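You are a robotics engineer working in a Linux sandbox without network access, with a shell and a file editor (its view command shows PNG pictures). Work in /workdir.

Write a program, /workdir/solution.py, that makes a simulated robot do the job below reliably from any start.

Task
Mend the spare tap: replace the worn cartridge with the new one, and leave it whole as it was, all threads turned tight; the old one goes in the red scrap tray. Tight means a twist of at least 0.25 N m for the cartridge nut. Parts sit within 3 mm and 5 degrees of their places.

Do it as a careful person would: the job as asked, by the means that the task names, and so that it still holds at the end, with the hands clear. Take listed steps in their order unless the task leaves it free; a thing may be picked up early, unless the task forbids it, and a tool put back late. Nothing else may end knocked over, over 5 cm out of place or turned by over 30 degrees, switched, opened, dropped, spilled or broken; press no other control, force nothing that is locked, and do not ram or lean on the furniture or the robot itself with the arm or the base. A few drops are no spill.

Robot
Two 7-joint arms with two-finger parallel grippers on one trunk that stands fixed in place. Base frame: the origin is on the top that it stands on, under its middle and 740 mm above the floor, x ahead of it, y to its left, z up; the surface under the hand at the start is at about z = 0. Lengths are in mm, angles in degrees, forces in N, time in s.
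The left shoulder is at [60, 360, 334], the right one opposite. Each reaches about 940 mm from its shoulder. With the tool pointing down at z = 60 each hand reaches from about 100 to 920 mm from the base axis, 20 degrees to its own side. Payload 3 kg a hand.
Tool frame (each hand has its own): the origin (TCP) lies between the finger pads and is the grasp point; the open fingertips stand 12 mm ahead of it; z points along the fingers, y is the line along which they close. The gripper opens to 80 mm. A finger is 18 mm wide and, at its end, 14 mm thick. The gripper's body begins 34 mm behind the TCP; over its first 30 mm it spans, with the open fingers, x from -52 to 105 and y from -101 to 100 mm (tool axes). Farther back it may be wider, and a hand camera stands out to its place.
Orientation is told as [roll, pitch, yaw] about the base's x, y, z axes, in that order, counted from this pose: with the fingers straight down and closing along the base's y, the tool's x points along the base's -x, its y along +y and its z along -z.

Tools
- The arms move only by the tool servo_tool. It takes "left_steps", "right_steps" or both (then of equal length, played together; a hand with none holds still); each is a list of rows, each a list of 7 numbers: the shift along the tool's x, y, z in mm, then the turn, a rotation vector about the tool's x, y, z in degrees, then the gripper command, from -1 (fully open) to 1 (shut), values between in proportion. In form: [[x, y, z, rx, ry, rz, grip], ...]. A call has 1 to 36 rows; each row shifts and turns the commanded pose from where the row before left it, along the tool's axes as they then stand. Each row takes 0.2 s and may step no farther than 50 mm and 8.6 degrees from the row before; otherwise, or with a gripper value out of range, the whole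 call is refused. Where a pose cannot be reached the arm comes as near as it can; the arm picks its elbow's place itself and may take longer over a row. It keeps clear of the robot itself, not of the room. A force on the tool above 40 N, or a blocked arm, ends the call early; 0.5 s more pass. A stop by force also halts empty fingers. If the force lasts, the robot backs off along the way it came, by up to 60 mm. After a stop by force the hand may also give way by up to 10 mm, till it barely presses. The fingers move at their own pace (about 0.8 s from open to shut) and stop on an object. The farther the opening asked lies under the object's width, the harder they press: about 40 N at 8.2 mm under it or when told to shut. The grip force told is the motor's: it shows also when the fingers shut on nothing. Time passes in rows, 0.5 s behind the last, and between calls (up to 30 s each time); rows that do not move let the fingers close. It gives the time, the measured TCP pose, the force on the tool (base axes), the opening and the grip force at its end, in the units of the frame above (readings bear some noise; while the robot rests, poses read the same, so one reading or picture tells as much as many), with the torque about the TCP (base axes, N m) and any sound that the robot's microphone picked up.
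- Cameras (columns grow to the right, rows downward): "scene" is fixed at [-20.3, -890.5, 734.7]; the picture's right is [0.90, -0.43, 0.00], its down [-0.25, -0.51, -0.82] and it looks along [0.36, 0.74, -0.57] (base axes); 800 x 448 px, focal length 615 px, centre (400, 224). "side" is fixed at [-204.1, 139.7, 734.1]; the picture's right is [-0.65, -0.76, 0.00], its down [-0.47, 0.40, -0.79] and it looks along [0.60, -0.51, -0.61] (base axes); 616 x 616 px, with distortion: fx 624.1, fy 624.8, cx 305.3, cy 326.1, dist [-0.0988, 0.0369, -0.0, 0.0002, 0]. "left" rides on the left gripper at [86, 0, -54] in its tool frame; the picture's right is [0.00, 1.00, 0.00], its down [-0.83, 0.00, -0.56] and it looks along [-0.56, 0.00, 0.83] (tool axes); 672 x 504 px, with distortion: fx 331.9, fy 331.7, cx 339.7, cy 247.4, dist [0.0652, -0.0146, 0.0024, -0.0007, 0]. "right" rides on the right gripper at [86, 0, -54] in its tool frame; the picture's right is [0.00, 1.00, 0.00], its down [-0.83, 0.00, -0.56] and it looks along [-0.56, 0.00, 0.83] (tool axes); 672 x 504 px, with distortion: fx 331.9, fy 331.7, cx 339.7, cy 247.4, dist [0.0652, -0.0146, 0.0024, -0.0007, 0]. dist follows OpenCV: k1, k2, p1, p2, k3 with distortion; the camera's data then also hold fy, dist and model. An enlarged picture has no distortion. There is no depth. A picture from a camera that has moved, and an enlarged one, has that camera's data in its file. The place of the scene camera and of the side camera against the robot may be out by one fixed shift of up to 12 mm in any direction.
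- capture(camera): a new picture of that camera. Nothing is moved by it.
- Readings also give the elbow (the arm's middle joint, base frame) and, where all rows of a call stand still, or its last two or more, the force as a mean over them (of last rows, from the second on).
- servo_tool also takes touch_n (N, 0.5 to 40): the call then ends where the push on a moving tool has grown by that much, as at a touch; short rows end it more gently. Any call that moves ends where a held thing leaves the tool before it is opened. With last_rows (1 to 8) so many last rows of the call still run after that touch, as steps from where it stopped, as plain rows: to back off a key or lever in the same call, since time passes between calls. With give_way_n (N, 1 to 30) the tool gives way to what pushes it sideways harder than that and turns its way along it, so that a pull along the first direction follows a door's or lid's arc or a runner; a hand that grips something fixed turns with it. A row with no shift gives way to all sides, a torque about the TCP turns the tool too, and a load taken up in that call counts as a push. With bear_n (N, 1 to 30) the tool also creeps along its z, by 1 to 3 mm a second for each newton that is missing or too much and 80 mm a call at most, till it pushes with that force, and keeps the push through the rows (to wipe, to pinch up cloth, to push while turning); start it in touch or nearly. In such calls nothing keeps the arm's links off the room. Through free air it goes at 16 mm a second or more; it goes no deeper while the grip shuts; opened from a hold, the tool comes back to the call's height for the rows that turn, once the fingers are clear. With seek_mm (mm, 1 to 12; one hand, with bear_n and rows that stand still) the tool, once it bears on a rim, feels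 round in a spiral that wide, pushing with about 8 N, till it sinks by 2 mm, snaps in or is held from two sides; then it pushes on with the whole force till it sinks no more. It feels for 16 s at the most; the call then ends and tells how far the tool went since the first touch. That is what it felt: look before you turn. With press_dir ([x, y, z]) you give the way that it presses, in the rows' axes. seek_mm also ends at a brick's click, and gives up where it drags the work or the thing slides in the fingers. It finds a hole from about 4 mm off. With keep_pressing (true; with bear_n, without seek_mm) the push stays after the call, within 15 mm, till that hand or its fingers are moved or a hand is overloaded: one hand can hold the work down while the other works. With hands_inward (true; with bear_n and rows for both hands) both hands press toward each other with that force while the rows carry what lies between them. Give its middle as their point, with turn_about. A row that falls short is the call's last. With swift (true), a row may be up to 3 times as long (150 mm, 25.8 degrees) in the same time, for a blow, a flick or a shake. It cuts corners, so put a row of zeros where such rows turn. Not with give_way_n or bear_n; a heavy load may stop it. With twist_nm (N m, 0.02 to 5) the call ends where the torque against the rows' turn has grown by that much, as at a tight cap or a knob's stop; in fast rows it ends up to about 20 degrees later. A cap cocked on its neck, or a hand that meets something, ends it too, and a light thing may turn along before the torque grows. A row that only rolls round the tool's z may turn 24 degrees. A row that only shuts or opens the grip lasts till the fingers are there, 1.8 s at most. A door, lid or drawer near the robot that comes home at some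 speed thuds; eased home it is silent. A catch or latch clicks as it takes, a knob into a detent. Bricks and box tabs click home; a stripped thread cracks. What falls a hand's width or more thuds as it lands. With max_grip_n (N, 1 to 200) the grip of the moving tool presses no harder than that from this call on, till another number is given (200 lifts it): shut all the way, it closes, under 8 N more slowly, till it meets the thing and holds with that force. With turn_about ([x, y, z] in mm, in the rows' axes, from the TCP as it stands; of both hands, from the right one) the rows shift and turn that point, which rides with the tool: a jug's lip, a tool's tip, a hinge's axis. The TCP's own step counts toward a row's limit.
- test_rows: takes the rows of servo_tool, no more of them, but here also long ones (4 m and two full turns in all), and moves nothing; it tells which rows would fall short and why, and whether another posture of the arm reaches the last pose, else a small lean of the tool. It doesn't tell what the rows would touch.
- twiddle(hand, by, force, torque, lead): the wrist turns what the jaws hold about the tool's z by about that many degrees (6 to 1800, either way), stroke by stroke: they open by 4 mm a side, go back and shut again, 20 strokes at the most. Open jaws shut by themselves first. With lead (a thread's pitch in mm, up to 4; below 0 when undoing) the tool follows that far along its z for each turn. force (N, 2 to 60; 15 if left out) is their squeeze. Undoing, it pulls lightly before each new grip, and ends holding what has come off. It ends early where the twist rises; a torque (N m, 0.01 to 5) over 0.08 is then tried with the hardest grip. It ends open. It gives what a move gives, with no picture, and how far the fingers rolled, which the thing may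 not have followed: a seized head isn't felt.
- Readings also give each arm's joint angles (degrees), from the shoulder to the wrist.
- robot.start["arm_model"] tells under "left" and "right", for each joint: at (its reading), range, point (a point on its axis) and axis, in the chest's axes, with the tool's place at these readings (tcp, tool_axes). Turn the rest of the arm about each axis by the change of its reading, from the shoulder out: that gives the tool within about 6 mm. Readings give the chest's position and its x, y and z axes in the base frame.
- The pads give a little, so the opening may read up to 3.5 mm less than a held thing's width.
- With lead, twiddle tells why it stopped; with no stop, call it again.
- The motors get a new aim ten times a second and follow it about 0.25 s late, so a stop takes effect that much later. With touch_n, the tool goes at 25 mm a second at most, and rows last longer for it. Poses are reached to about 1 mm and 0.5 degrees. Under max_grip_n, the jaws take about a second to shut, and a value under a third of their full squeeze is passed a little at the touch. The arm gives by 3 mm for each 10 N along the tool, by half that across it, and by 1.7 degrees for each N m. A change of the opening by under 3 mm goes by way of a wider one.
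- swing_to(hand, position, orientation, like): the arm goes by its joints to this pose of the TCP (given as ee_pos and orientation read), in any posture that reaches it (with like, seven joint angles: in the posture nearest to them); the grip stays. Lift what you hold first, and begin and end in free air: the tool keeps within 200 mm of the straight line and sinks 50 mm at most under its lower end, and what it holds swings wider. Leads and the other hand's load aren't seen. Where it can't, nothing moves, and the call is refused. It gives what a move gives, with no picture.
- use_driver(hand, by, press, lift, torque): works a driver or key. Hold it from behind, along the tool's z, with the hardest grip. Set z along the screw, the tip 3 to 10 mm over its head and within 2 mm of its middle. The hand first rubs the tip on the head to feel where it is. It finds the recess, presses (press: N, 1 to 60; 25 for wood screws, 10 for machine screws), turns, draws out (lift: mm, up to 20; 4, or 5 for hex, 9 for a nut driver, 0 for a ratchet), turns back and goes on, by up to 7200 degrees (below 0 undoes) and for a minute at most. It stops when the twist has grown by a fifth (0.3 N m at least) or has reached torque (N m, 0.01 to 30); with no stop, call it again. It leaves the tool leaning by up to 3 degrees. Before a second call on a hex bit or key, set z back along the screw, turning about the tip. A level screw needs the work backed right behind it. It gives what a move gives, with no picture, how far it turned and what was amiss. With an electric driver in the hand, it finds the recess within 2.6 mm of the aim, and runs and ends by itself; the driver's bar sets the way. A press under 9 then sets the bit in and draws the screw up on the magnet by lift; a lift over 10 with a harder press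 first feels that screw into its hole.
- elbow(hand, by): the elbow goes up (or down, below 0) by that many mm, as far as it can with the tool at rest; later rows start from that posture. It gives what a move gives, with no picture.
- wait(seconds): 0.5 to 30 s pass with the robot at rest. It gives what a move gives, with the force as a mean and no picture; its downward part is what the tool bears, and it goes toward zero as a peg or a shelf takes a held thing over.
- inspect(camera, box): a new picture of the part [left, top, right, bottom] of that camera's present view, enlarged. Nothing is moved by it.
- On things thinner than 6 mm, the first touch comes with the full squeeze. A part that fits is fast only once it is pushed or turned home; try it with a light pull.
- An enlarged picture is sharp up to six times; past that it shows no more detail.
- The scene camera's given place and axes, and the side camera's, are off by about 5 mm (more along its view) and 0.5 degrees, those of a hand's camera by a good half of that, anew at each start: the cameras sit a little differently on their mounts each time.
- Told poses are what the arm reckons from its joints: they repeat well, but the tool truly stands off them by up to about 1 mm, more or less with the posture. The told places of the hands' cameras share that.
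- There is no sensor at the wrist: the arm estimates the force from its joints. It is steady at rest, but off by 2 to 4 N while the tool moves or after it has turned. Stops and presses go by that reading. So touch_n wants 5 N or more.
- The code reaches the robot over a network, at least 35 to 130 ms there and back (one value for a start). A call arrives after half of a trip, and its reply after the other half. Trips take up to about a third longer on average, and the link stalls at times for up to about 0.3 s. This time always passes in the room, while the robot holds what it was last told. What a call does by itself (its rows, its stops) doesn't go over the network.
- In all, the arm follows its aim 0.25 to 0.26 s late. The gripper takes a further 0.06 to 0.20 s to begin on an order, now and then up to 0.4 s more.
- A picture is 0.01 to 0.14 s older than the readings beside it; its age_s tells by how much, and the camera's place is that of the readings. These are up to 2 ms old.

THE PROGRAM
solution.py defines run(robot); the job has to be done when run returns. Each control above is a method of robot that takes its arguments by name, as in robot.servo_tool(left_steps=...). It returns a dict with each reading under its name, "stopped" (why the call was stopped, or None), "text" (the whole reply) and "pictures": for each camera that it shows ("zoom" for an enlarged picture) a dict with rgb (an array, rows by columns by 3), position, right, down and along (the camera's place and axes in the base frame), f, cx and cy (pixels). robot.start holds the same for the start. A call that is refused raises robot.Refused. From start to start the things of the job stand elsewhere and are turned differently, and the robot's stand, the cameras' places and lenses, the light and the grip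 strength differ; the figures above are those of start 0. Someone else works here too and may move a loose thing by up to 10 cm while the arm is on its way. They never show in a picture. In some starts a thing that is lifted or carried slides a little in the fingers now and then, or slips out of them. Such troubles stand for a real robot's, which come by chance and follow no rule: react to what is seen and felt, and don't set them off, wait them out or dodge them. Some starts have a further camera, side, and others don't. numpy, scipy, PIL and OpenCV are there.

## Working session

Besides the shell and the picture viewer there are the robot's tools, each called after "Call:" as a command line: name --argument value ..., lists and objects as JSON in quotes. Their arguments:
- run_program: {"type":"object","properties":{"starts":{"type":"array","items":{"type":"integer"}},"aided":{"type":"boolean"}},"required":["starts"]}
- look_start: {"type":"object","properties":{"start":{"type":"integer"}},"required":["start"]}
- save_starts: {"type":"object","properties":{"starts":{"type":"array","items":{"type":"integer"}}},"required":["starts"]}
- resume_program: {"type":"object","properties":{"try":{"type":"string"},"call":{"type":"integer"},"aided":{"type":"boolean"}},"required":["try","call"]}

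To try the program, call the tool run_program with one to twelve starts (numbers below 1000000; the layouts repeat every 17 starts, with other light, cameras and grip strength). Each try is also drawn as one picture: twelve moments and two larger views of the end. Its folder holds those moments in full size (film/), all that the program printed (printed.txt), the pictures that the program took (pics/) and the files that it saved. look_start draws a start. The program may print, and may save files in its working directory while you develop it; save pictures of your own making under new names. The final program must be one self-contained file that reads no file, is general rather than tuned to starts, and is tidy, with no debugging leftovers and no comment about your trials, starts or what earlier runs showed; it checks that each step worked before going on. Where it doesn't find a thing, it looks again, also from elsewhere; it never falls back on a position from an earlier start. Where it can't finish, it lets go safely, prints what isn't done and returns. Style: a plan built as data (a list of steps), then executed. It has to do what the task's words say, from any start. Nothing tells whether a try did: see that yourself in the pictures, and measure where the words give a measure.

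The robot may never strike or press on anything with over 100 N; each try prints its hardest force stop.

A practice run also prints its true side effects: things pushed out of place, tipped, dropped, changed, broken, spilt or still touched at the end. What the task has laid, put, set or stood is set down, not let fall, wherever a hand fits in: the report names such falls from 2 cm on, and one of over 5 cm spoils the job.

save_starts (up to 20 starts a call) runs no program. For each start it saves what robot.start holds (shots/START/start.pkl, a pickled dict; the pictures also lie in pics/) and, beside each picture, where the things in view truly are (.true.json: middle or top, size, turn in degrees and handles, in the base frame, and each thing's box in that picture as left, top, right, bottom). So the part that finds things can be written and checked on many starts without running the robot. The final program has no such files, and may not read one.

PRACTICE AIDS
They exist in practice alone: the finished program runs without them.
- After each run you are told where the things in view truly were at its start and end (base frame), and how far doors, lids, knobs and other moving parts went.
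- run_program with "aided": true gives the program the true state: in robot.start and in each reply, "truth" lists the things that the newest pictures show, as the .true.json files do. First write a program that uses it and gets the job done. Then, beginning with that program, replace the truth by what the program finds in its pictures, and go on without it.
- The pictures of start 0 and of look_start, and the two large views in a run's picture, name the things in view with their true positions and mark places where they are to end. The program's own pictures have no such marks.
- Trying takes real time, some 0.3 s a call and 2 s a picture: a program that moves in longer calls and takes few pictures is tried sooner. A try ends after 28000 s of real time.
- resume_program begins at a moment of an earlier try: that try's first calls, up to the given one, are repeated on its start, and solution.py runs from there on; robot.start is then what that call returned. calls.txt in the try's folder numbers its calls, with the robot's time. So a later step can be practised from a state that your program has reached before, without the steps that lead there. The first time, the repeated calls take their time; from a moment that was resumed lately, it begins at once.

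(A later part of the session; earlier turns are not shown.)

```bash
cd /workdir; cat src/h_job.py; cat dev/tail.py; cat dev/exp_drop.py; cat dev/build.sh
```

```text
# ---------------------------------------------------------------- the job

def rolled(start, angle, step=23):
    """Rows that turn the hand about its own axis, anticlockwise for an angle above 0."""
    count = max(1, math.ceil(abs(angle) / step))
    return [start @ turn(yaw=-angle * row / count) for row in range(count + 1)]


class Repair(Hands):
    """The steps that the plan is made of."""

    def __init__(self, robot):
        super().__init__(robot)
        self.fast = set()      # parts that were felt to go home
        self.misses = 0        # times running that a part did not go onto the tap

    def clear_idle_arm(self):
        away = -135.0
        for reach, posture in ((450, [away, -15, 0, 120, 0, 70, 0]), (660, [away, 22, 0, 75, 0, 80, 0])):
            position = moved(shift(*IDLE_SHOULDER) @ turn(yaw=away), (reach, 0, 430))
            reply = self.robot.swing_to(hand="right", position=position.tolist(), orientation=[0, 0, away], like=posture)
            if length(reply["right_ee_pos"] - position) > 50:
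                raise Unfinished("the right arm did not get out of the way")
        self.arm.fingers(FULLY_OPEN)

    def find_stroke(self):
        nut = moved(raised(self.seat_of(NUT), -2), NUT_RIM.point)
        middle = easiest_yaw(nut)
        for half in (110, 80, 55, 45, 35, 25):
            sweep = [tool_pose(nut, middle + side * (half + 3)) for side in (0, -1, 1)]
            if self.way_to(tool_pose(nut + (0, 0, 120), middle), *sweep):
                self.stroke = (middle - half, middle + half)
                return
        raise Unfinished("the hand has no room to turn the nut")

    def take_off(self, thing):
        self.persist(thing, self.is_aside, self.set_down)

    def scrap(self, thing):
        self.persist(thing, self.is_scrapped, lambda: self.set_down(on=TRAY))

    def fit(self, thing):
        def drawback(grip):
            """Grips that would need an awkward yaw at the tap come later."""
            yaw = tool_yaw(self.seat_of(thing) @ grip)
            return 0 if thing.round else np.clip(2 * max(self.stroke[0] - yaw, yaw - self.stroke[1]) + 10, 0, 50)

        self.persist(thing, self.is_fitted, self.put_on_tap, drawback)

    def look_over(self):
        """With the hand lifted clear, see that the worn cartridge is still in the tray."""
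        self.scrap(WORN)
        if self.arm.pose[2, 3] < 250:
            self.check_bench()

    def is_aside(self, thing):
        return abs(self.poses[thing][2, 3]) < 2 and tilt_of(self.poses[thing]) < 5

    def is_scrapped(self, thing):
        points = moved(inverse(self.poses[TRAY]) @ self.poses[thing], thing.shape.cloud)
        return np.abs(points[:, :2]).max() < 52 and points[:, 2].min() < TRAY_FLOOR + 3

    def is_fitted(self, thing):
        error = inverse(self.seat_of(thing)) @ self.poses[thing]
        return (thing in self.fast and length(error[:3, 3]) < 3 and tilt_of(error) < 4
                and (thing is not LEVER or abs(bearing(error[:3, 0])) < 3))

    def persist(self, thing, is_done, put, drawback=lambda grip: 0):
        """Pick the thing up and put it where it belongs, till it is seen to be there."""
        checked = False
        for _ in range(16):
            try:
                if self.held is None:
                    if not checked:
                        self.check_bench()
                        checked = True
                    if thing not in self.poses:
                        self.search(thing)
                    if is_done(thing):
                        return
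                    self.pick_up(thing, drawback)
                put()
            except Misplaced as change:
                print(f"  {thing.name}: {change}")
            except Mishap as mishap:
                print(f"  {thing.name}: {mishap}")
                self.recover(thing)
                checked = False
        raise Unfinished(f"the {thing.name} could not be put in its place")

    def pick_up(self, thing, drawback):
        pose = self.poses[thing]
        self.fast.discard(thing)
        if thing is NUT and self.on_tap(pose) and pose[2, 3] < NUT.seat + THREAD_LENGTH + 1.5 and tilt_of(pose) < 5:
            self.unscrew()
        else:
            self.grasp(thing, drawback)
        self.lift()

    def tool_at_seat(self, seat):
        """The tool pose that puts the held thing in this seat."""
        if self.held.round:
            yaw = self.stroke[1] if self.held is NUT else np.mean(self.stroke)
            seat = seat @ turn(yaw=yaw - tool_yaw(seat @ inverse(self.hold)))
        return seat @ inverse(self.hold)

    def seat_as_seen(self, thing, view):
        """The thing's seat, going by where the tap is in the same picture as the held thing."""
        stack = Shape(*(Shape(part.shape, at=pose) for part, pose in self.poses.items() if part is TAP or self.on_tap(pose)))
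        fit = refine(stack, np.eye(4), [view], [], (0.6, 0.6, 0, 0, 0, 0))
        return (fit.pose if fit.share > 0.4 and length(fit.pose[:3, 3]) < 2.5 else np.eye(4)) @ self.seat_of(thing)

    def put_on_tap(self):
        """Lower the held thing into its seat, unless it is badly held for that."""
        thing, arm = self.held, self.arm
        above = thing.entry - thing.seat
        rest = THREAD_LENGTH if thing is NUT else 0
        tool, view = self.tool_at_seat(self.seat_of(thing)), None
        if (self.misses < 3 and self.handhold is thing.handholds[0] and tilt_of(tool) > 162
                and self.go_to(raised(tool, above + 25), raised(tool, rest - 6))):
            view = self.measure_hold()
        if view:
            tool = self.tool_at_seat(self.seat_as_seen(thing, view))
        if not (view and tilt_of(tool) > 162 and arm.reaches([raised(tool, above + 25), raised(tool, rest - 5)])
                and clearance(hand_shape(self.handhold.width), raised(tool, rest), self.obstacles()) > 0.5):
            return self.take_anew()
        if self.misses:
            tool = shift(*moved(turn(yaw=120 * self.misses), (0.8, 0, 0))) @ tool
        if tilt_of(inverse(arm.aim) @ tool) > 2:
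            arm.move(raised(tool, above + 25))
        arm.move(raised(tool, above + 5), step=10)
        self.misses += 1
        arm.sounds.clear()
        short = arm.feel(raised(tool, rest - 4), force=10) - 4
        self.check_hold()
        if short > (5 if thing.snaps else 2.2):
            raise Mishap(f"it stopped {short:.0f} mm short of its seat")
        if thing is NUT:
            self.screw_down()
        elif thing.snaps:
            self.press_home(tool)
        self.misses = 0
        self.fast.add(thing)
        self.let_go(thing.seat)

    def take_anew(self):
        """Set the held thing down for a better grip; a cartridge's key is then looked for from all round."""
        thing, self.misses = self.held, 0
        self.set_down()
        if thing is NEW:
            self.search(thing)

    def press_home(self, tool):
        """Press till the catch is heard to take, then ease off."""
        arm = self.arm
        start = arm.aim
        for depth in (4, 7, 10):
            arm.play([raised(start, -depth / 2), raised(start, -depth)])
            is_home = arm.sounds[-1:] == ["snap"] and arm.pose[2, 3] < tool[2, 3] + 2.5
            if is_home:
                break
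        arm.play([raised(arm.aim, arm.pose[2, 3] - arm.aim[2, 3] - 1.5)])
        if not is_home:
            raise Mishap("it did not snap in")

    def nut_grip(self, yaw, height):
        return tool_pose(moved(raised(self.poses[TAP], height), NUT_RIM.point), yaw)

    def regrip_nut(self, yaw, height):
        """Let go of the nut, whose foot is at this height, and take hold of it at another yaw."""
        arm = self.arm
        self.held, self.poses[NUT] = None, raised(self.poses[TAP], height)
        square = self.nut_grip(tool_yaw(arm.aim), height + 0.5)
        stop = arm.play([NUT_RIM.width + 12, *glide(arm.aim, square), *rolled(square, yaw - tool_yaw(square))])
        if stop:
            raise Mishap(stop)
        arm.move(arm.aim)
        arm.play([self.nut_grip(yaw, height + 0.5)])
        self.shut_on(NUT, NUT_RIM)

    def unscrew(self):
        """Turn the nut stroke by stroke till it follows a light pull."""
        arm, (first, last) = self.arm, self.stroke
        height = self.poses[NUT][2, 3]
        self.go_to_first([(self.nut_grip(first, height + HOVER), [], None)], "it")
        self.confirm(NUT)
        arm.move(self.nut_grip(first, height + 30))
        if arm.feel(self.nut_grip(first, height + 0.5), force=9) > 3:
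            raise Mishap("the fingers met something on the way to it")
        self.shut_on(NUT, NUT_RIM)
        for _ in range(math.ceil(360 * (THREAD_TURNS + 2) / (last - first))):
            height = min(height + THREAD_PITCH * (last - first) / 360, NUT.seat + THREAD_LENGTH)
            arm.play(rolled(self.nut_grip(first, height + 1.5), last - first))
            before, slack = arm.pose[2, 3], arm.aim
            arm.play([raised(slack, 1.5), raised(slack, 3)])
            self.check_hold()
            if arm.pose[2, 3] - before > 1.8:
                return
            arm.play([raised(slack, -1)])
            self.regrip_nut(first, height)
        self.held = None
        raise Mishap("it does not come loose")

    def screw_down(self):
        """Run the nut down, and turn on slowly past the end of its thread, the pads slipping on it.

        It must then prove tight three times: the twist stops a turn, or holds the wrist back at its end.
        """
        arm, (first, last) = self.arm, self.stroke
        yaw, turns, proofs = first, 0.0, 0
        while proofs < 3:
            if turns > THREAD_TURNS + 2.5:
                self.let_go(NUT.seat)
                raise Mishap("it does not come tight")
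            height = NUT.seat + max(0, THREAD_LENGTH - THREAD_PITCH * turns)
            if yaw < first + 15:
                self.regrip_nut(last, height)
                yaw = last
            free_run, proving = 360 * (THREAD_TURNS - 0.1 - turns), turns > THREAD_TURNS + 0.15
            angle = min(max(free_run, 30), yaw - first)
            rows = rolled(self.nut_grip(yaw, height - 0.7), -angle, 23 if free_run > 30 else 5)
            stop = arm.play(rows, twist_nm=PROVING_TWIST if proving else MOST_TWIST)
            self.check_hold()
            lag = tool_yaw(arm.pose) - (yaw - angle)
            is_tight = "torque" in stop if stop else lag / WRIST_GIVE > 1.2 * LEAST_TWIST
            proofs = proofs + 1 if proving and is_tight else max(proofs - 1, 0)
            yaw, turns = first if stop else yaw - angle, turns + max(angle - lag, 10) / 360


PLAN = [
    ("turn the right arm out of the way", Repair.clear_idle_arm),
    ("find the tap", Repair.find_tap),
    ("measure where the tap stands", Repair.measure_tap),
    ("find the scrap tray and the new cartridge", Repair.map_bench),
    ("find room to turn the nut", Repair.find_stroke),
    ("pull the lever off", Repair.take_off, LEVER),
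    ("pull the dome off", Repair.take_off, DOME),
    ("unscrew the cartridge nut", Repair.take_off, NUT),
    ("put the worn cartridge in the scrap tray", Repair.scrap, WORN),
    ("put the new cartridge in", Repair.fit, NEW),
    ("screw the cartridge nut tight", Repair.fit, NUT),
    ("press the dome on", Repair.fit, DOME),
    ("press the lever on", Repair.fit, LEVER),
    ("lift the hand clear and look the bench over", Repair.look_over),
]


def run(robot):
    repair = Repair(robot)
    for number, (title, step, *arguments) in enumerate(PLAN):
        print(title)
        try:
            step(repair, *arguments)
        except (Unfinished, Mishap, robot.Refused) as reason:
            print(f"Stopped: {reason}. Not done: {'; '.join(title for title, *_ in PLAN[number:])}.")
            repair.stand_down()
            return
    print("The tap is mended.")


# ======== dev only: logs and picture dumps; the truth is stored but never used
import pickle, time, sys, os
LOG=open('log.txt','w')
_print=print
def log(*a): _print(*a,file=LOG,flush=True)
def print(*a):
    log(*a)
    if a[0].startswith(('  ','Stopped','The tap')): _print(a[0][:110])
def fmt(P): return 'None' if P is None else '%s yaw %.1f tilt %.1f'%(P[:3,3].round(1).tolist(),bearing(P[:3,0]),tilt_of(P))
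class Spy:
    def __init__(s,r): s.r=r; s.n=0; s.tests=0
    def __getattr__(s,k): return getattr(s.r,k)
    def test_rows(s,**k):
        r=s.r.test_rows(**k)
        if 'short' in r['text']: log('      ? fails',r['text'][:150].replace('\n',' '))
        return r
    def servo_tool(s,**k):
        r=s.r.servo_tool(**k); st=k.pop('left_steps')
        extra=[l[:90] for l in r['text'].split('\n') if not l.startswith(('left_','right_','chest','left joints','right joints','stops so'))]
        log('      .',sys._getframe(2).f_code.co_name,sys._getframe(3).f_code.co_name,len(st),k or '',r['left_ee_pos'],r['left_orientation'],'lag',(r['left_ee_pos']-JOB[0].arm.aim[:3,3]).round(1).tolist(),'F',np.round(r['left_contact_force']).tolist(),'Tz',r['left_ft_torque'][2],'w',r['left_width'],r['left_grasp_force'],extra)
        return r
    def inspect(s,**k):
        r=s.r.inspect(**k); j=JOB[0]; f=sys._getframe(2); names=[]; t=None
        while f and f.f_code.co_name!='run':
            names.append(f.f_code.co_name); t=t or f.f_locals.get('thing'); f=f.f_back
        tag=[n for n in names if n in('find_tap','measure_tap','examine','search','confirm','check_bench','measure_hold')][0]
        tag=dict(find_tap='survey',measure_tap='calib',measure_hold='hold',check_bench='bench').get(tag,tag)
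        if tag in('examine','search','confirm','hold'): tag+=' '+t.name
        pic=dict(r['pictures']['zoom']); pic.update(truth=r.get('truth'),tool=j.arm.pose,tag=tag,opening=j.arm.width,cast=j.eye.cast,mount=j.eye.mount,poses={k.name:v for k,v in j.poses.items()},hold=j.hold)
        pickle.dump(pic,open('v%03d_%s.pkl'%(s.n,tag.replace(' ','_')),'wb'))
        tn={'lever':'spare tap lever','dome':'tap dome'}.get(t.name,t.name) if t else None
        log('   picture',s.n,tag,[(o['centre'],o['yaw'],o['tilt']) for o in r.get('truth') or [] if o['name']==tn]); s.n+=1
        return r
JOB=[]; FITS=[]
def wrap(owner,name,after):
    f=owner[name] if isinstance(owner,dict) else getattr(owner,name)
    def g(*a,**k):
        t0=time.process_time(); r=f(*a,**k); after(r,*a,dt=time.process_time()-t0); return r
    owner.__setitem__(name,g) if isinstance(owner,dict) else setattr(owner,name,g)
G=globals()
wrap(Bench,'__init__',lambda r,s,*a,dt:JOB.append(s))
wrap(G,'refine',lambda r,*a,dt:FITS.append(r))
wrap(G,'best_fit',lambda r,*a,dt:FITS.append(r))
wrap(G,'locate',lambda r,t,*a,dt:log('   locate',t.name,'OK' if r is not None else 'NO',fmt(FITS[-1].pose),'share %.2f ev %.0f %.1fs'%(*FITS[-1][1:],dt)))
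wrap(G,'calibrate',lambda r,sg,*a,dt:log('   calibrate',len(sg),fmt(r[0]),'lever',fmt(r[1])))
wrap(G,'likely_places',lambda r,t,*a,dt:log('   places',t.name,np.round(r).tolist()))
wrap(G,'find_tray',lambda r,*a,dt:log('   tray',fmt(r)))
wrap(Scout,'still_there',lambda r,s,t,*a,dt:t is TRAY or log('   still',t.name,r,'%.2f'%FITS[-1].share))
wrap(Scout,'measure_hold',lambda r,s,dt:log('   hold',s.held.name,fmt(DOWN@s.hold)))
wrap(Scout,'thin_clutter',lambda r,s,dt:np.save('clutter.npy',s.clutter))
wrap(Scout,'search',lambda r,s,t,*a,dt:print('    found %s %s'%(t.name,fmt(s.poses[t]))))
wrap(Repair,'seat_as_seen',lambda r,s,t,*a,dt:log('   seat',t.name,fmt(FITS[-1].pose),'share %.2f'%FITS[-1].share,'stroke',np.round(s.stroke)))
_run=run
def run(robot):
    cv2.setNumThreads(1)
    _run(Spy(robot)); log('cpu',time.process_time())

# ======== dev only: let parts fall once each, to practise the recovery
_move=Arm.move; TODO=[]; RNG=[]
def move(s,*way,**k):
    j=JOB[0]
    if not RNG:
        RNG.append(np.random.default_rng(int(s.robot.start['pictures']['left']['rgb'].sum())))
        TODO.extend([[LEVER,DOME,NUT,WORN,NEW][i] for i in RNG[0].permutation(5)[:NDROP]])
    if j.held in TODO and sys._getframe(1).f_code.co_name=='go_to':
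        t=j.held; TODO.remove(t)
        way=list(way[:-1]) if t is not NEW else [raised(s.aim,60)]
        _move(s,*way,**k)
        with suppress(Mishap): _move(s,raised(way[-1],10)@turn(pitch=RNG[0].choice([-1,1])*RNG[0].uniform(*TILT)))
        s.fingers(80); s.fingers(0)
        raise Mishap('TEST DROP at %s'%s.pose[:3,3].round())
    return _move(s,*way,**k)
Arm.move=move
NDROP=3; TILT=(5,25)
def print(*a): log(*a); a[0].startswith(('Stopped','The tap')) and _print(a[0][:90])
#!/bin/bash
cd /workdir; cat src/[a-h]_*.py > solution.py; [ "$1" = final ] || cat dev/tail.py $1 >> solution.py; python3 -m py_compile solution.py && wc -l solution.py
```

```bash
cd /workdir; for s in 1 12 16; do echo "=== $s"; grep -v "^      [.?]" runs/025_start$s/log.txt | grep -v "picture\|still\|tray \[" | cut -c1-130 | uniq -c | tail -32; grep "? fails" runs/025_start$s/log.txt | sed 's/[0-9.]\+/N/g' | cut -c1-150| sort | uniq -c | sort -rn | head -4; done
```

```text
=== 1
      1 find the scrap tray and the new cartridge
      1    places new cartridge [[255.0, -53.0, 20.0]]
      1    locate new cartridge OK [255.3, -47.9, 1.3] yaw 84.9 tilt 0.2 share 0.86 ev 445 7.9s
      1 find room to turn the nut
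      1 pull the lever off
      1    locate lever OK [236.0, -201.0, 108.0] yaw 0.2 tilt 0.0 share 0.72 ev 114 0.5s
      1    locate lever OK [315.4, -309.8, 39.0] yaw 167.9 tilt 0.8 share 0.78 ev 69 0.7s
      1    hold lever [0.2, -0.6, -15.3] yaw 43.4 tilt 0.1
      1    locate lever OK [316.3, -311.3, 0.0] yaw 167.7 tilt 0.0 share 0.78 ev 137 0.5s
      1 pull the dome off
      1    locate dome OK [235.5, -200.8, 62.0] yaw -0.1 tilt 0.0 share 0.89 ev 111 0.1s
      1   dome: TEST DROP at [176. -80. 172.]
      1    locate dome NO [201.2, -90.1, 18.6] yaw 0.1 tilt 32.9 share 0.37 ev -50 6.4s
      1    places dome [[206.0, -19.0, 20.0], [310.0, 37.0, 20.0]]
      1    locate dome OK [189.5, -9.5, 27.9] yaw 30.2 tilt 89.7 share 0.89 ev 343 6.6s
      1     found dome [189.5, -9.5, 27.6] yaw -59.6 tilt 90.0
      1    locate dome OK [189.2, -9.0, 27.6] yaw -60.1 tilt 90.0 share 0.86 ev 66 0.1s
      1    locate dome OK [177.5, -94.8, 68.3] yaw -99.6 tilt 90.1 share 0.82 ev 46 0.2s
      1    hold dome [0.2, 22.5, -24.5] yaw -0.0 tilt 90.0
      1    locate dome NO [178.3, -106.2, 27.6] yaw -99.6 tilt 90.0 share 0.36 ev -10 0.1s
      1   dome: it is not where it was expected
      1   new cartridge: it is not seen in its place
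      1    locate new cartridge NO [283.7, -63.8, 67.3] yaw -174.7 tilt 165.4 share 0.34 ev -67 8.7s
      1    places new cartridge [[200.0, -129.0, 20.0]]
      1    locate new cartridge OK [194.1, -126.0, 1.3] yaw 82.7 tilt 0.4 share 0.83 ev 421 9.6s
      1     found new cartridge [194.3, -126.0, 0.0] yaw 82.7 tilt 0.0
      1    locate dome OK [173.3, -119.6, 28.6] yaw -18.7 tilt 90.4 share 0.86 ev 281 6.4s
      1     found dome [173.3, -119.6, 27.6] yaw -99.9 tilt 90.0
      1    locate dome OK [174.4, -119.6, 27.6] yaw -99.6 tilt 90.0 share 0.76 ev 91 0.1s
     14   dome: the arm finds no way to a place for it
      1 Stopped: the dome could not be put in its place. Not done: pull the dome off; unscrew the cartridge nut; put the worn cartridge in
      1 cpu 671.688483294
   1454       ? fails left hand would fall short: row N, N, N, N (row N: the arm would meet the robot's body; short by N mm and N degrees; no clear posture re
    533       ? fails left hand would fall short: row N, N, N, N, N (row N: the arm would meet the robot's body; short by N mm and N degrees; no clear posture
    454       ? fails left hand would fall short: row N, N, N, N, N (row N: the arm would meet the other arm; short by N mm and N degrees; no clear posture re
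     60       ? fails left hand would fall short: row N, N, N, N, N (row N: the arm would meet the other arm; short by N mm and N degrees; another posture of 
=== 12
      1 turn the right arm out of the way
      1 find the tap
      1 measure where the tap stands
      1    calibrate 11 [-3.2, 1.1, 1.8] yaw 0.4 tilt 0.4 lever [284.0, -150.0, 108.3] yaw -0.0 tilt 0.0
      1 find the scrap tray and the new cartridge
      1    places new cartridge [[233.0, -27.0, 20.0], [353.0, -517.0, 20.0], [261.0, -191.0, 20.0], [279.0, -109.0, 20.0], [473.0, -163.0
      1    locate new cartridge OK [233.9, -20.5, 0.4] yaw 122.8 tilt 0.4 share 0.91 ev 508 7.4s
      1 find room to turn the nut
      1 pull the lever off
      1    locate lever OK [285.0, -150.1, 108.0] yaw 0.1 tilt 0.0 share 0.77 ev 132 0.6s
      1   lever: TEST DROP at [ 165. -120.  157.]
      1    locate lever NO [210.6, -129.8, 16.9] yaw 88.5 tilt 85.2 share 0.34 ev -107 9.5s
      1    places lever [[75.0, -48.0, 20.0], [363.0, -150.0, 20.0]]
      1    locate lever OK [68.5, -36.6, 0.5] yaw 106.8 tilt 1.1 share 0.81 ev 406 9.6s
      1     found lever [68.3, -36.5, 0.0] yaw 106.8 tilt 0.0
      1 pull the dome off
      1    locate dome OK [284.4, -149.8, 62.0] yaw -0.0 tilt 0.0 share 0.93 ev 123 0.1s
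      1   dome: TEST DROP at [ 165. -120.  174.]
      1    locate dome NO [193.7, -148.0, 26.3] yaw -0.1 tilt 90.9 share 0.41 ev -33 6.3s
      1    places dome [[13.0, -143.0, 20.0], [365.0, -151.0, 20.0], [79.0, -65.0, 20.0]]
      1    locate dome OK [-11.7, -136.7, 44.8] yaw 180.0 tilt 179.6 share 0.91 ev 383 5.6s
      1     found dome [-11.9, -136.7, 44.3] yaw 180.0 tilt 180.0
      1    locate dome OK [-12.5, -136.5, 44.3] yaw 180.0 tilt 180.0 share 0.88 ev 150 0.1s
      1    locate dome OK [174.2, -91.4, 72.2] yaw -72.5 tilt 97.1 share 0.86 ev 104 0.3s
      1    hold dome [5.5, 0.2, 7.7] yaw 32.8 tilt 152.1
      1    locate dome OK [170.9, -95.2, 27.6] yaw -60.2 tilt 90.0 share 0.86 ev 143 0.1s
      1    locate dome OK [170.4, -95.2, 27.6] yaw -60.1 tilt 90.0 share 0.92 ev 130 0.1s
     14   dome: the arm finds no way to a place for it
      1 Stopped: the dome could not be put in its place. Not done: pull the dome off; unscrew the cartridge nut; put the worn cartridge in
      1 cpu 580.133255583
    962       ? fails left hand would fall short: row N, N, N, N (row N: the arm would meet the robot's body; short by N mm and N degrees; no clear posture re
    615       ? fails left hand would fall short: row N, N, N, N (row N: the arm would meet the other arm; short by N mm and N degrees; no clear posture reach
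    346       ? fails left hand would fall short: row N (row N: the arm would meet the robot's body; short by N mm and N degrees; no clear posture reaches the
    209       ? fails left hand would fall short: row N, N (row N: the arm would meet the robot's body; short by N mm and N degrees; no clear posture reaches 
=== 16
      1    locate dome NO [118.7, 174.6, 42.2] yaw 180.0 tilt 110.1 share 0.45 ev 4 4.0s
      1    locate dome NO [388.6, 191.6, 53.8] yaw 74.1 tilt 129.4 share 0.46 ev 10 5.6s
      1    places dome [[461.0, -295.0, 20.0], [431.0, -371.0, 20.0], [433.0, -133.0, 20.0], [637.0, -311.0, 20.0], [481.0, -19.0, 20.0], 
      1    locate dome OK [438.0, -366.4, 47.6] yaw -180.0 tilt 110.5 share 0.65 ev 118 3.3s
      1     found dome [438.0, -366.4, 47.6] yaw -180.0 tilt 110.5
      1   dome: the arm finds no way to it
      1    places dome [[378.0, -450.0, 20.0], [-2.0, 26.0, 20.0]]
      1    locate dome NO [189.6, -263.0, 59.4] yaw 120.0 tilt 17.6 share 0.52 ev 43 2.3s
      1    places dome [[379.0, -450.0, 20.0], [245.0, -178.0, 20.0]]
      1    locate dome NO [229.4, -165.7, 39.8] yaw 42.9 tilt 109.9 share 0.37 ev -76 7.4s
      1    places dome [[427.0, -252.0, 20.0], [159.0, 206.0, 20.0], [189.0, -210.0, 20.0], [475.0, -288.0, 20.0], [373.0, 206.0, 20.0], [
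      1    locate dome OK [418.4, -249.8, 36.8] yaw -179.7 tilt 105.6 share 0.55 ev 95 5.8s
      1     found dome [418.4, -249.8, 36.8] yaw -179.7 tilt 105.6
      1   dome: the arm finds no way to it
      1    locate dome OK [475.8, -244.3, 25.4] yaw 179.9 tilt 89.3 share 0.60 ev 103 5.8s
      1     found dome [475.8, -244.3, 27.6] yaw -90.1 tilt 90.0
      1   dome: the arm finds no way to it
      1    places dome [[377.0, -450.0, 20.0], [9.0, 30.0, 20.0]]
      1    locate dome NO [190.3, -263.7, 59.5] yaw 120.0 tilt 18.4 share 0.52 ev 42 2.5s
      1    places dome [[380.0, -448.0, 20.0], [246.0, -178.0, 20.0]]
      1    locate dome NO [272.9, -153.5, 27.7] yaw -82.8 tilt 87.1 share 0.36 ev -67 7.5s
      1    places dome [[427.0, -256.0, 20.0], [167.0, 204.0, 20.0], [375.0, 204.0, 20.0], [477.0, -292.0, 20.0], [425.0, -76.0, 20.0], [1
      1    locate dome NO [418.6, -249.6, 36.5] yaw -179.7 tilt 106.2 share 0.53 ev 75 6.3s
      1    locate dome NO [179.3, 159.0, 20.9] yaw 148.3 tilt 48.1 share 0.41 ev -28 6.4s
      1    locate dome NO [339.3, 220.3, 23.8] yaw -86.2 tilt 64.4 share 0.42 ev -14 6.2s
      1    locate dome NO [418.5, -89.6, 36.6] yaw 179.9 tilt 106.3 share 0.49 ev 40 6.1s
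      1    places dome [[460.0, -296.0, 20.0], [432.0, -370.0, 20.0], [434.0, -134.0, 20.0], [216.0, -18.0, 20.0], [544.0, -302.0, 20.0], 
      1    locate dome OK [438.4, -366.5, 49.3] yaw -180.0 tilt 110.4 share 0.65 ev 119 4.2s
      1     found dome [438.4, -366.5, 49.3] yaw -180.0 tilt 110.4
      1   dome: the arm finds no way to it
      1 Stopped: the dome could not be put in its place. Not done: pull the dome off; unscrew the cartridge nut; put the worn cartridge in
      1 cpu 618.11360889
    184       ? fails left hand would fall short: row N (row N: the arm would meet the robot's body; short by N mm and N degrees; another posture of the arm r
    182       ? fails left hand would fall short: row N, N (row N: joint N at its end (N is at the shoulder); short by N mm and N degrees; another posture of 
    132       ? fails left hand would fall short: row N, N, N, N, N, N (row N: joint N at its end (N is at the shoulder); short by N mm and N degrees; no clea
    105       ? fails left hand would fall short: row N, N, N, N, N, N (row N: the arm would meet the robot's body; short by N mm and N degrees; no clear post
```

```bash
cd /workdir; for s in 1 12; do echo "=== $s"; n=$(grep -n "no way to a place" runs/025_start$s/log.txt | head -1 | cut -d: -f1); head -$n runs/025_start$s/log.txt | grep -v "? fails" | tail -14 | cut -c1-210; head -$n runs/025_start$s/log.txt | tail -190 | grep "? fails" | awk 'NR%16==1' | cut -c35-170; done
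```

```text
=== 1
      . move move 23  [155.4, -90.3, 89.8] [0.1, -0.1, 150.7] lag [-0.2, 0.3, -45.2] F [-0.0, -0.0, -2.0] Tz 0.15 w 80.1 0.1 ['clock: 356.8']
   picture 49 examine dome [([151.0, -115.0, 28.0], -100.0, 90)]
   locate dome OK [173.3, -119.6, 28.6] yaw -18.7 tilt 90.4 share 0.86 ev 281 6.4s
    found dome [173.3, -119.6, 27.6] yaw -99.9 tilt 90.0
      . move move 36  [119.0, -107.9, 104.8] [-0.2, -20.1, -26.2] lag [-36.6, -17.4, 14.8] F [2.0, -2.0, 1.0] Tz 0.08 w 80.1 0.0 ['clock: 373.6']
      . move move 9  [116.2, -109.8, 92.6] [-0.1, -22.0, -9.8] lag [-3.4, -1.7, -12.4] F [2.0, -2.0, 1.0] Tz 0.01 w 80.1 0.1 ['clock: 376.0']
   picture 50 confirm dome [([151.0, -115.0, 28.0], -100.0, 90)]
   locate dome OK [174.4, -119.6, 27.6] yaw -99.6 tilt 90.0 share 0.76 ev 91 0.1s
      . fingers grasp 1  [116.2, -109.7, 92.6] [-0.1, -22.0, -9.8] lag [-0.2, 0.0, 0.1] F [2.0, -2.0, 1.0] Tz 0.08 w 75.0 0.1 ['clock: 377.1']
      . move move 2  [124.8, -111.0, 73.9] [0.0, -22.0, -9.3] lag [8.4, -1.3, -18.6] F [2.0, 1.0, 2.0] Tz -0.02 w 75.0 0.0 ['clock: 378.1']
      . feel grasp 13 {'touch_n': 9} [143.5, -114.0, 28.0] [0.0, -22.0, -9.4] lag [18.6, -2.7, -45.9] F [1.0, -1.0, -1.0] Tz 0.21 w 75.0 0.1 ['clock: 381.3']
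      . fingers shut_on 1  [143.5, -114.1, 28.0] [0.0, -22.0, -9.4] lag [0.2, 0.3, 0.4] F [1.0, -1.0, -0.0] Tz 0.16 w 54.3 40.1 ['clock: 383.0']
      . move move 4  [143.0, -114.3, 58.1] [0.0, -22.0, -9.4] lag [-0.3, 0.1, 30.5] F [0.0, -2.0, -1.0] Tz 0.02 w 54.3 39.8 ['clock: 384.4']
  dome: the arm finds no way to a place for it
 short: row 5, 6, 7, 8, 9 (row 5: the arm would meet the robot's body; short by 1.0 mm and 4.0 degrees; no clear posture reaches t
 short: row 5, 6, 7, 8, 9 (row 5: the arm would meet the other arm; short by 6.0 mm and 28.0 degrees; no clear posture reaches the
 short: row 5, 6, 7, 8, 9 (row 5: the arm would meet the other arm; short by 8.0 mm and 41.0 degrees; no clear posture reaches the
 short: row 5, 6, 7, 8, 9 (row 5: the arm would meet the robot's body; short by 1.0 mm and 3.0 degrees; no clear posture reaches t
 short: row 5, 6, 7, 8, 9 (row 5: the arm would meet the other arm; short by 12.0 mm and 39.0 degrees; no clear posture reaches th
 short: row 5, 6, 7, 8, 9, 10 (row 5: the arm would meet the robot's body; short by 4.0 mm and 19.0 degrees; no clear posture reac
 short: row 5, 6, 7, 8, 9 (row 5: the arm would meet the robot's body; short by 4.0 mm and 22.0 degrees; no clear posture reaches 
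 short: row 6, 7, 8, 9 (row 6: the arm would meet the robot's body; short by 13.0 mm and 34.0 degrees; no clear posture reaches th
 short: row 6, 7, 8, 9, 10 (row 6: the arm would meet the robot's body; short by 7.0 mm and 43.0 degrees; no clear posture reaches
 short: row 4, 5, 6, 7, 8, 9 (row 4: the arm would meet the other arm; short by 2.0 mm and 8.0 degrees; no clear posture reaches t
 short: row 5, 6, 7, 8, 9 (row 5: the arm would meet the other arm; short by 12.0 mm and 44.0 degrees; no clear posture reaches th
 short: row 4, 5, 6, 7, 8 (row 4: the arm would meet the other arm; short by 1.0 mm and 9.0 degrees; no clear posture reaches the 
=== 12
      . fingers let_go 1  [183.2, -86.9, 30.3] [0.2, 56.5, -149.9] lag [0.2, -0.5, 1.3] F [-0.0, 0.0, -0.0] Tz -0.04 w 75.2 0.1 ['clock: 367.1']
      . move move 5  [132.5, -115.6, 68.0] [0.4, 56.0, -149.8] lag [-50.5, -29.2, 39.0] F [1.0, 1.0, 0.0] Tz -0.29 w 75.2 0.2 ['clock: 368.7']
      . fingers let_go 1  [132.8, -115.8, 68.1] [0.4, 56.0, -149.8] lag [0.2, -0.3, 0.2] F [2.0, 0.0, -0.0] Tz -0.2 w 79.9 0.0 ['clock: 369.6']
   picture 44 confirm dome [([191.0, -84.0, 28.0], -60.0, 90)]
   locate dome OK [170.9, -95.2, 27.6] yaw -60.2 tilt 90.0 share 0.86 ev 143 0.1s
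      . move move 14  [177.8, -92.2, 97.6] [0.1, 2.0, -150.2] lag [45.2, 23.3, 29.7] F [-2.0, 3.0, -2.0] Tz -0.22 w 79.9 0.0 ['clock: 374.5']
   picture 45 confirm dome [([191.0, -84.0, 28.0], -60.0, 90)]
   locate dome OK [170.4, -95.2, 27.6] yaw -60.1 tilt 90.0 share 0.92 ev 130 0.1s
      . fingers grasp 1  [177.9, -92.2, 97.6] [0.2, 2.0, -150.2] lag [0.4, -0.7, -0.0] F [-2.0, 3.0, -3.0] Tz -0.23 w 75.0 0.1 ['clock: 375.6']
      . move move 2  [177.7, -91.3, 77.4] [0.1, 2.0, -150.2] lag [0.2, 0.2, -20.2] F [-4.0, 2.0, -1.0] Tz -0.18 w 75.0 0.0 ['clock: 376.6']
      . feel grasp 13 {'touch_n': 9} [178.9, -90.7, 28.9] [0.1, 2.0, -150.2] lag [1.3, 0.4, -48.7] F [0.0, -0.0, -0.0] Tz 0.0 w 75.0 0.1 ['clock: 379.8']
      . fingers shut_on 1  [179.0, -90.6, 28.9] [0.2, 2.0, -150.2] lag [-0.1, -0.4, 1.3] F [0.0, 0.0, -0.0] Tz 0.01 w 54.5 34.4 ['clock: 381.5']
      . move move 4  [179.4, -90.3, 58.3] [0.1, 2.0, -150.2] lag [0.3, -0.1, 30.7] F [2.0, -0.0, -2.0] Tz -0.03 w 54.5 34.4 ['clock: 382.9']
  dome: the arm finds no way to a place for it
 short: row 3, 4, 5, 6 (row 3: the arm would meet the other arm; short by 50.0 mm and 11.0 degrees; no clear posture reaches the l
 short: row 3, 4, 5, 6 (row 3: the arm would meet the robot's body; short by 9.0 mm and 13.0 degrees; no clear posture reaches the
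 short: row 3, 4, 5, 6 (row 3: the arm would meet the robot's body; short by 4.0 mm and 4.0 degrees; no clear posture reaches the 
 short: row 3, 4, 5, 6 (row 3: the arm would meet the robot's body; short by 19.0 mm and 13.0 degrees; no clear posture reaches th
 short: row 3, 4, 5, 6 (row 3: the arm would meet the robot's body; short by 8.0 mm and 12.0 degrees; no clear posture reaches the
 short: row 3, 4, 5, 6 (row 3: the arm would meet the robot's body; short by 4.0 mm and 6.0 degrees; no clear posture reaches the 
 short: row 3, 4, 5, 6 (row 3: the arm would meet the robot's body; short by 4.0 mm and 4.0 degrees; no clear posture reaches the 
 short: row 6 (row 6: the arm would meet the robot's body; short by 55.0 mm and 0.0 degrees; no clear posture reaches the last pos
 short: row 6 (row 6: the arm would meet the robot's body; short by 16.0 mm and 0.0 degrees; no clear posture reaches the last pos
 short: row 3, 4, 5, 6 (row 3: the arm would meet the other arm; short by 80.0 mm and 16.0 degrees; no clear posture reaches the l
 short: row 3, 4, 5, 6 (row 3: the arm would meet the robot's body; short by 4.0 mm and 4.0 degrees; no clear posture reaches the 
 short: row 6 (row 6: the arm would meet the robot's body; short by 52.0 mm and 0.0 degrees; no clear posture reaches the last pos
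```

```bash
cd /workdir; for s in 13 10 5; do echo "=== $s"; grep -v "^      [.?]" runs/025_start$s/log.txt | grep -v "picture\|still\|tray \[" | cut -c1-130 | uniq -c | sed -n '9,42p'; grep "? fails" runs/025_start$s/log.txt | sed 's/[0-9.]\+/N/g' | cut -c1-150| sort | uniq -c | sort -rn | head -3; done
```

```text
=== 13
      1 pull the lever off
      1    locate lever OK [183.4, -249.8, 108.0] yaw 1.1 tilt 0.0 share 0.77 ev 139 0.5s
      1   lever: it slipped out
      1    locate lever OK [184.8, -249.0, 110.7] yaw 0.0 tilt 0.9 share 0.80 ev 401 4.1s
      1     found lever [184.8, -249.2, 108.0] yaw -0.0 tilt 0.0
      1    locate lever OK [182.8, -249.4, 108.0] yaw 0.7 tilt 0.0 share 0.71 ev 116 0.6s
      1   lever: TEST DROP at [ 275. -340.  158.]
      1    locate lever NO [266.0, -352.3, 27.3] yaw 59.6 tilt 90.4 share 0.25 ev -198 10.1s
      1    places lever [[254.0, -284.0, 20.0]]
      1    locate lever OK [253.1, -273.3, 10.3] yaw -167.1 tilt 0.9 share 0.64 ev 178 10.4s
      1     found lever [253.1, -273.3, 10.3] yaw -167.1 tilt 0.9
      1   lever: the arm finds no way to it
      1    locate lever OK [254.9, -273.2, 29.7] yaw -166.6 tilt 163.9 share 0.87 ev 276 9.7s
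      1     found lever [254.9, -273.2, 29.7] yaw -166.6 tilt 163.9
      1   lever: the arm finds no way to it
      1    locate lever OK [255.0, -273.2, 29.3] yaw -166.0 tilt 163.6 share 0.90 ev 288 9.5s
      1     found lever [255.0, -273.2, 29.3] yaw -166.0 tilt 163.6
      1   lever: the arm finds no way to it
      1    locate lever OK [255.0, -273.4, 29.2] yaw -166.0 tilt 163.5 share 0.91 ev 292 9.5s
      1     found lever [255.0, -273.4, 29.2] yaw -166.0 tilt 163.5
      1   lever: the arm finds no way to it
      1    locate lever OK [255.1, -273.1, 29.8] yaw -165.9 tilt 163.7 share 0.91 ev 274 9.7s
      1     found lever [255.1, -273.1, 29.8] yaw -165.9 tilt 163.7
      1   lever: the arm finds no way to it
      1    locate lever OK [254.9, -273.2, 29.2] yaw -165.9 tilt 163.4 share 0.90 ev 291 9.3s
      1     found lever [254.9, -273.2, 29.2] yaw -165.9 tilt 163.4
      1   lever: the arm finds no way to it
      1    locate lever OK [255.1, -273.3, 29.3] yaw -165.8 tilt 163.3 share 0.90 ev 287 10.1s
      1     found lever [255.1, -273.3, 29.3] yaw -165.8 tilt 163.3
      1   lever: the arm finds no way to it
      1    locate lever OK [255.1, -273.3, 29.4] yaw -165.9 tilt 163.6 share 0.91 ev 279 9.3s
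      1     found lever [255.1, -273.3, 29.4] yaw -165.9 tilt 163.6
      1   lever: the arm finds no way to it
      1    locate lever OK [255.0, -273.3, 29.7] yaw -165.8 tilt 163.3 share 0.92 ev 294 9.4s
      4       ? fails left hand would fall short: row N, N, N (row N: the arm would meet the robot's body; short by N mm and N degrees; no clear posture reach
      2       ? fails left hand would fall short: row N, N, N, N, N, N, N (row N: the arm would meet the robot's body; short by N mm and N degrees; no clear p
      2       ? fails left hand would fall short: row N, N (row N: the arm would meet the robot's body; short by N mm and N degrees; no clear posture reaches 
=== 10
      1 pull the lever off
      1    locate lever OK [284.8, -300.1, 108.0] yaw 0.2 tilt 0.0 share 0.66 ev 88 0.5s
      1   lever: TEST DROP at [ 456. -230.  142.]
      1   scrap tray: it is not seen in its place
      1    locate lever NO [493.5, -172.1, 27.9] yaw -89.5 tilt 88.0 share 0.43 ev -13 9.4s
      1    places lever [[301.0, -215.0, 20.0]]
      1    locate lever OK [330.8, -233.8, 19.1] yaw 176.2 tilt 90.4 share 0.75 ev 335 11.0s
      1     found lever [330.8, -233.8, 19.6] yaw 176.2 tilt 90.0
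      1    locate lever OK [331.4, -233.3, 19.6] yaw 177.4 tilt 90.0 share 0.56 ev 43 0.5s
     15   lever: the arm finds no way to a place for it
      1 Stopped: the lever could not be put in its place. Not done: pull the lever off; pull the dome off; unscrew the cartridge nut; put 
      1 cpu 536.333440549
   2142       ? fails left hand would fall short: row N, N, N, N (row N: the arm would meet the robot's body; short by N mm and N degrees; no clear posture re
    368       ? fails left hand would fall short: row N, N, N, N (row N: the arm would meet the other arm; short by N mm and N degrees; no clear posture reach
    128       ? fails left hand would fall short: row N, N, N, N (row N: the arm would meet the robot's body; short by N mm and N degrees; another posture of 
=== 5
      1 pull the lever off
      1    locate lever OK [284.6, -200.1, 108.0] yaw 0.2 tilt 0.0 share 0.76 ev 129 0.5s
      1   lever: TEST DROP at [ 394. -120.  157.]
      1    locate lever NO [381.7, -196.0, 18.6] yaw -108.1 tilt 88.8 share 0.27 ev -119 9.7s
      1    places lever [[324.0, -127.0, 20.0], [372.0, -209.0, 20.0]]
      1    locate lever OK [314.9, -110.8, 19.0] yaw -165.0 tilt 91.3 share 0.88 ev 451 10.0s
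      1     found lever [314.9, -110.7, 18.9] yaw -164.9 tilt 90.0
      1   lever: the arm finds no way to it
      1    locate lever OK [314.9, -110.7, 18.9] yaw -164.9 tilt 91.4 share 0.90 ev 465 11.1s
      1     found lever [314.9, -110.7, 18.9] yaw -164.8 tilt 90.0
      1   lever: the arm finds no way to it
      1    locate lever OK [315.0, -110.7, 19.2] yaw -164.9 tilt 91.4 share 0.91 ev 476 11.0s
      1     found lever [315.0, -110.7, 18.9] yaw -164.8 tilt 90.0
      1   lever: the arm finds no way to it
      1    locate lever OK [314.9, -110.8, 19.2] yaw -165.0 tilt 91.3 share 0.91 ev 474 10.4s
      1     found lever [314.9, -110.7, 18.9] yaw -164.9 tilt 90.0
      1   lever: the arm finds no way to it
      1    locate lever OK [314.8, -110.7, 19.5] yaw -165.0 tilt 91.3 share 0.91 ev 481 10.6s
      1     found lever [314.8, -110.6, 18.9] yaw -164.9 tilt 90.0
      1   lever: the arm finds no way to it
      1    locate lever OK [315.0, -110.7, 19.1] yaw -164.9 tilt 91.3 share 0.90 ev 464 10.6s
      1     found lever [315.0, -110.7, 18.9] yaw -164.8 tilt 90.0
      1   lever: the arm finds no way to it
      1    locate lever OK [314.9, -110.8, 19.1] yaw -164.9 tilt 91.3 share 0.90 ev 465 10.2s
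      1     found lever [314.9, -110.7, 18.9] yaw -164.8 tilt 90.0
      1   lever: the arm finds no way to it
      1    locate lever OK [314.9, -110.6, 18.8] yaw -165.0 tilt 91.3 share 0.92 ev 488 11.1s
      1     found lever [314.9, -110.5, 18.9] yaw -164.9 tilt 90.0
      1   lever: the arm finds no way to it
      1    locate lever OK [314.9, -110.8, 19.1] yaw -164.9 tilt 91.3 share 0.90 ev 465 10.4s
      1     found lever [314.9, -110.7, 18.9] yaw -164.8 tilt 90.0
      1   lever: the arm finds no way to it
      1    locate lever OK [314.9, -110.7, 18.8] yaw -164.9 tilt 91.3 share 0.90 ev 464 11.1s
      1     found lever [314.9, -110.7, 18.9] yaw -164.8 tilt 90.0
```

```bash
cd /workdir; ls runs | wc -l; grep -l "slipped out" runs/*/log.txt runs/*/printed.txt 2>/dev/null | xargs -n1 dirname | sort -u | while read d; do f=$d/log.txt; [ -f $f ] || f=$d/printed.txt; echo "$d: $(grep 'slipped out' $f | tr '\n' ';' | cut -c1-120)"; done; ls runs | cut -d_ -f1 | uniq -c | tr '\n' ' '
```

```text
67
runs/025_start13:   lever: it slipped out;
      1 002       1 003       1 004       1 005       1 006       1 007       1 008       1 009       1 010       1 011       1 012       1 013       1 014       2 015       2 016       1 017      12 018       2 019      12 020       1 021       1 022       1 023      12 024       8 025 
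```

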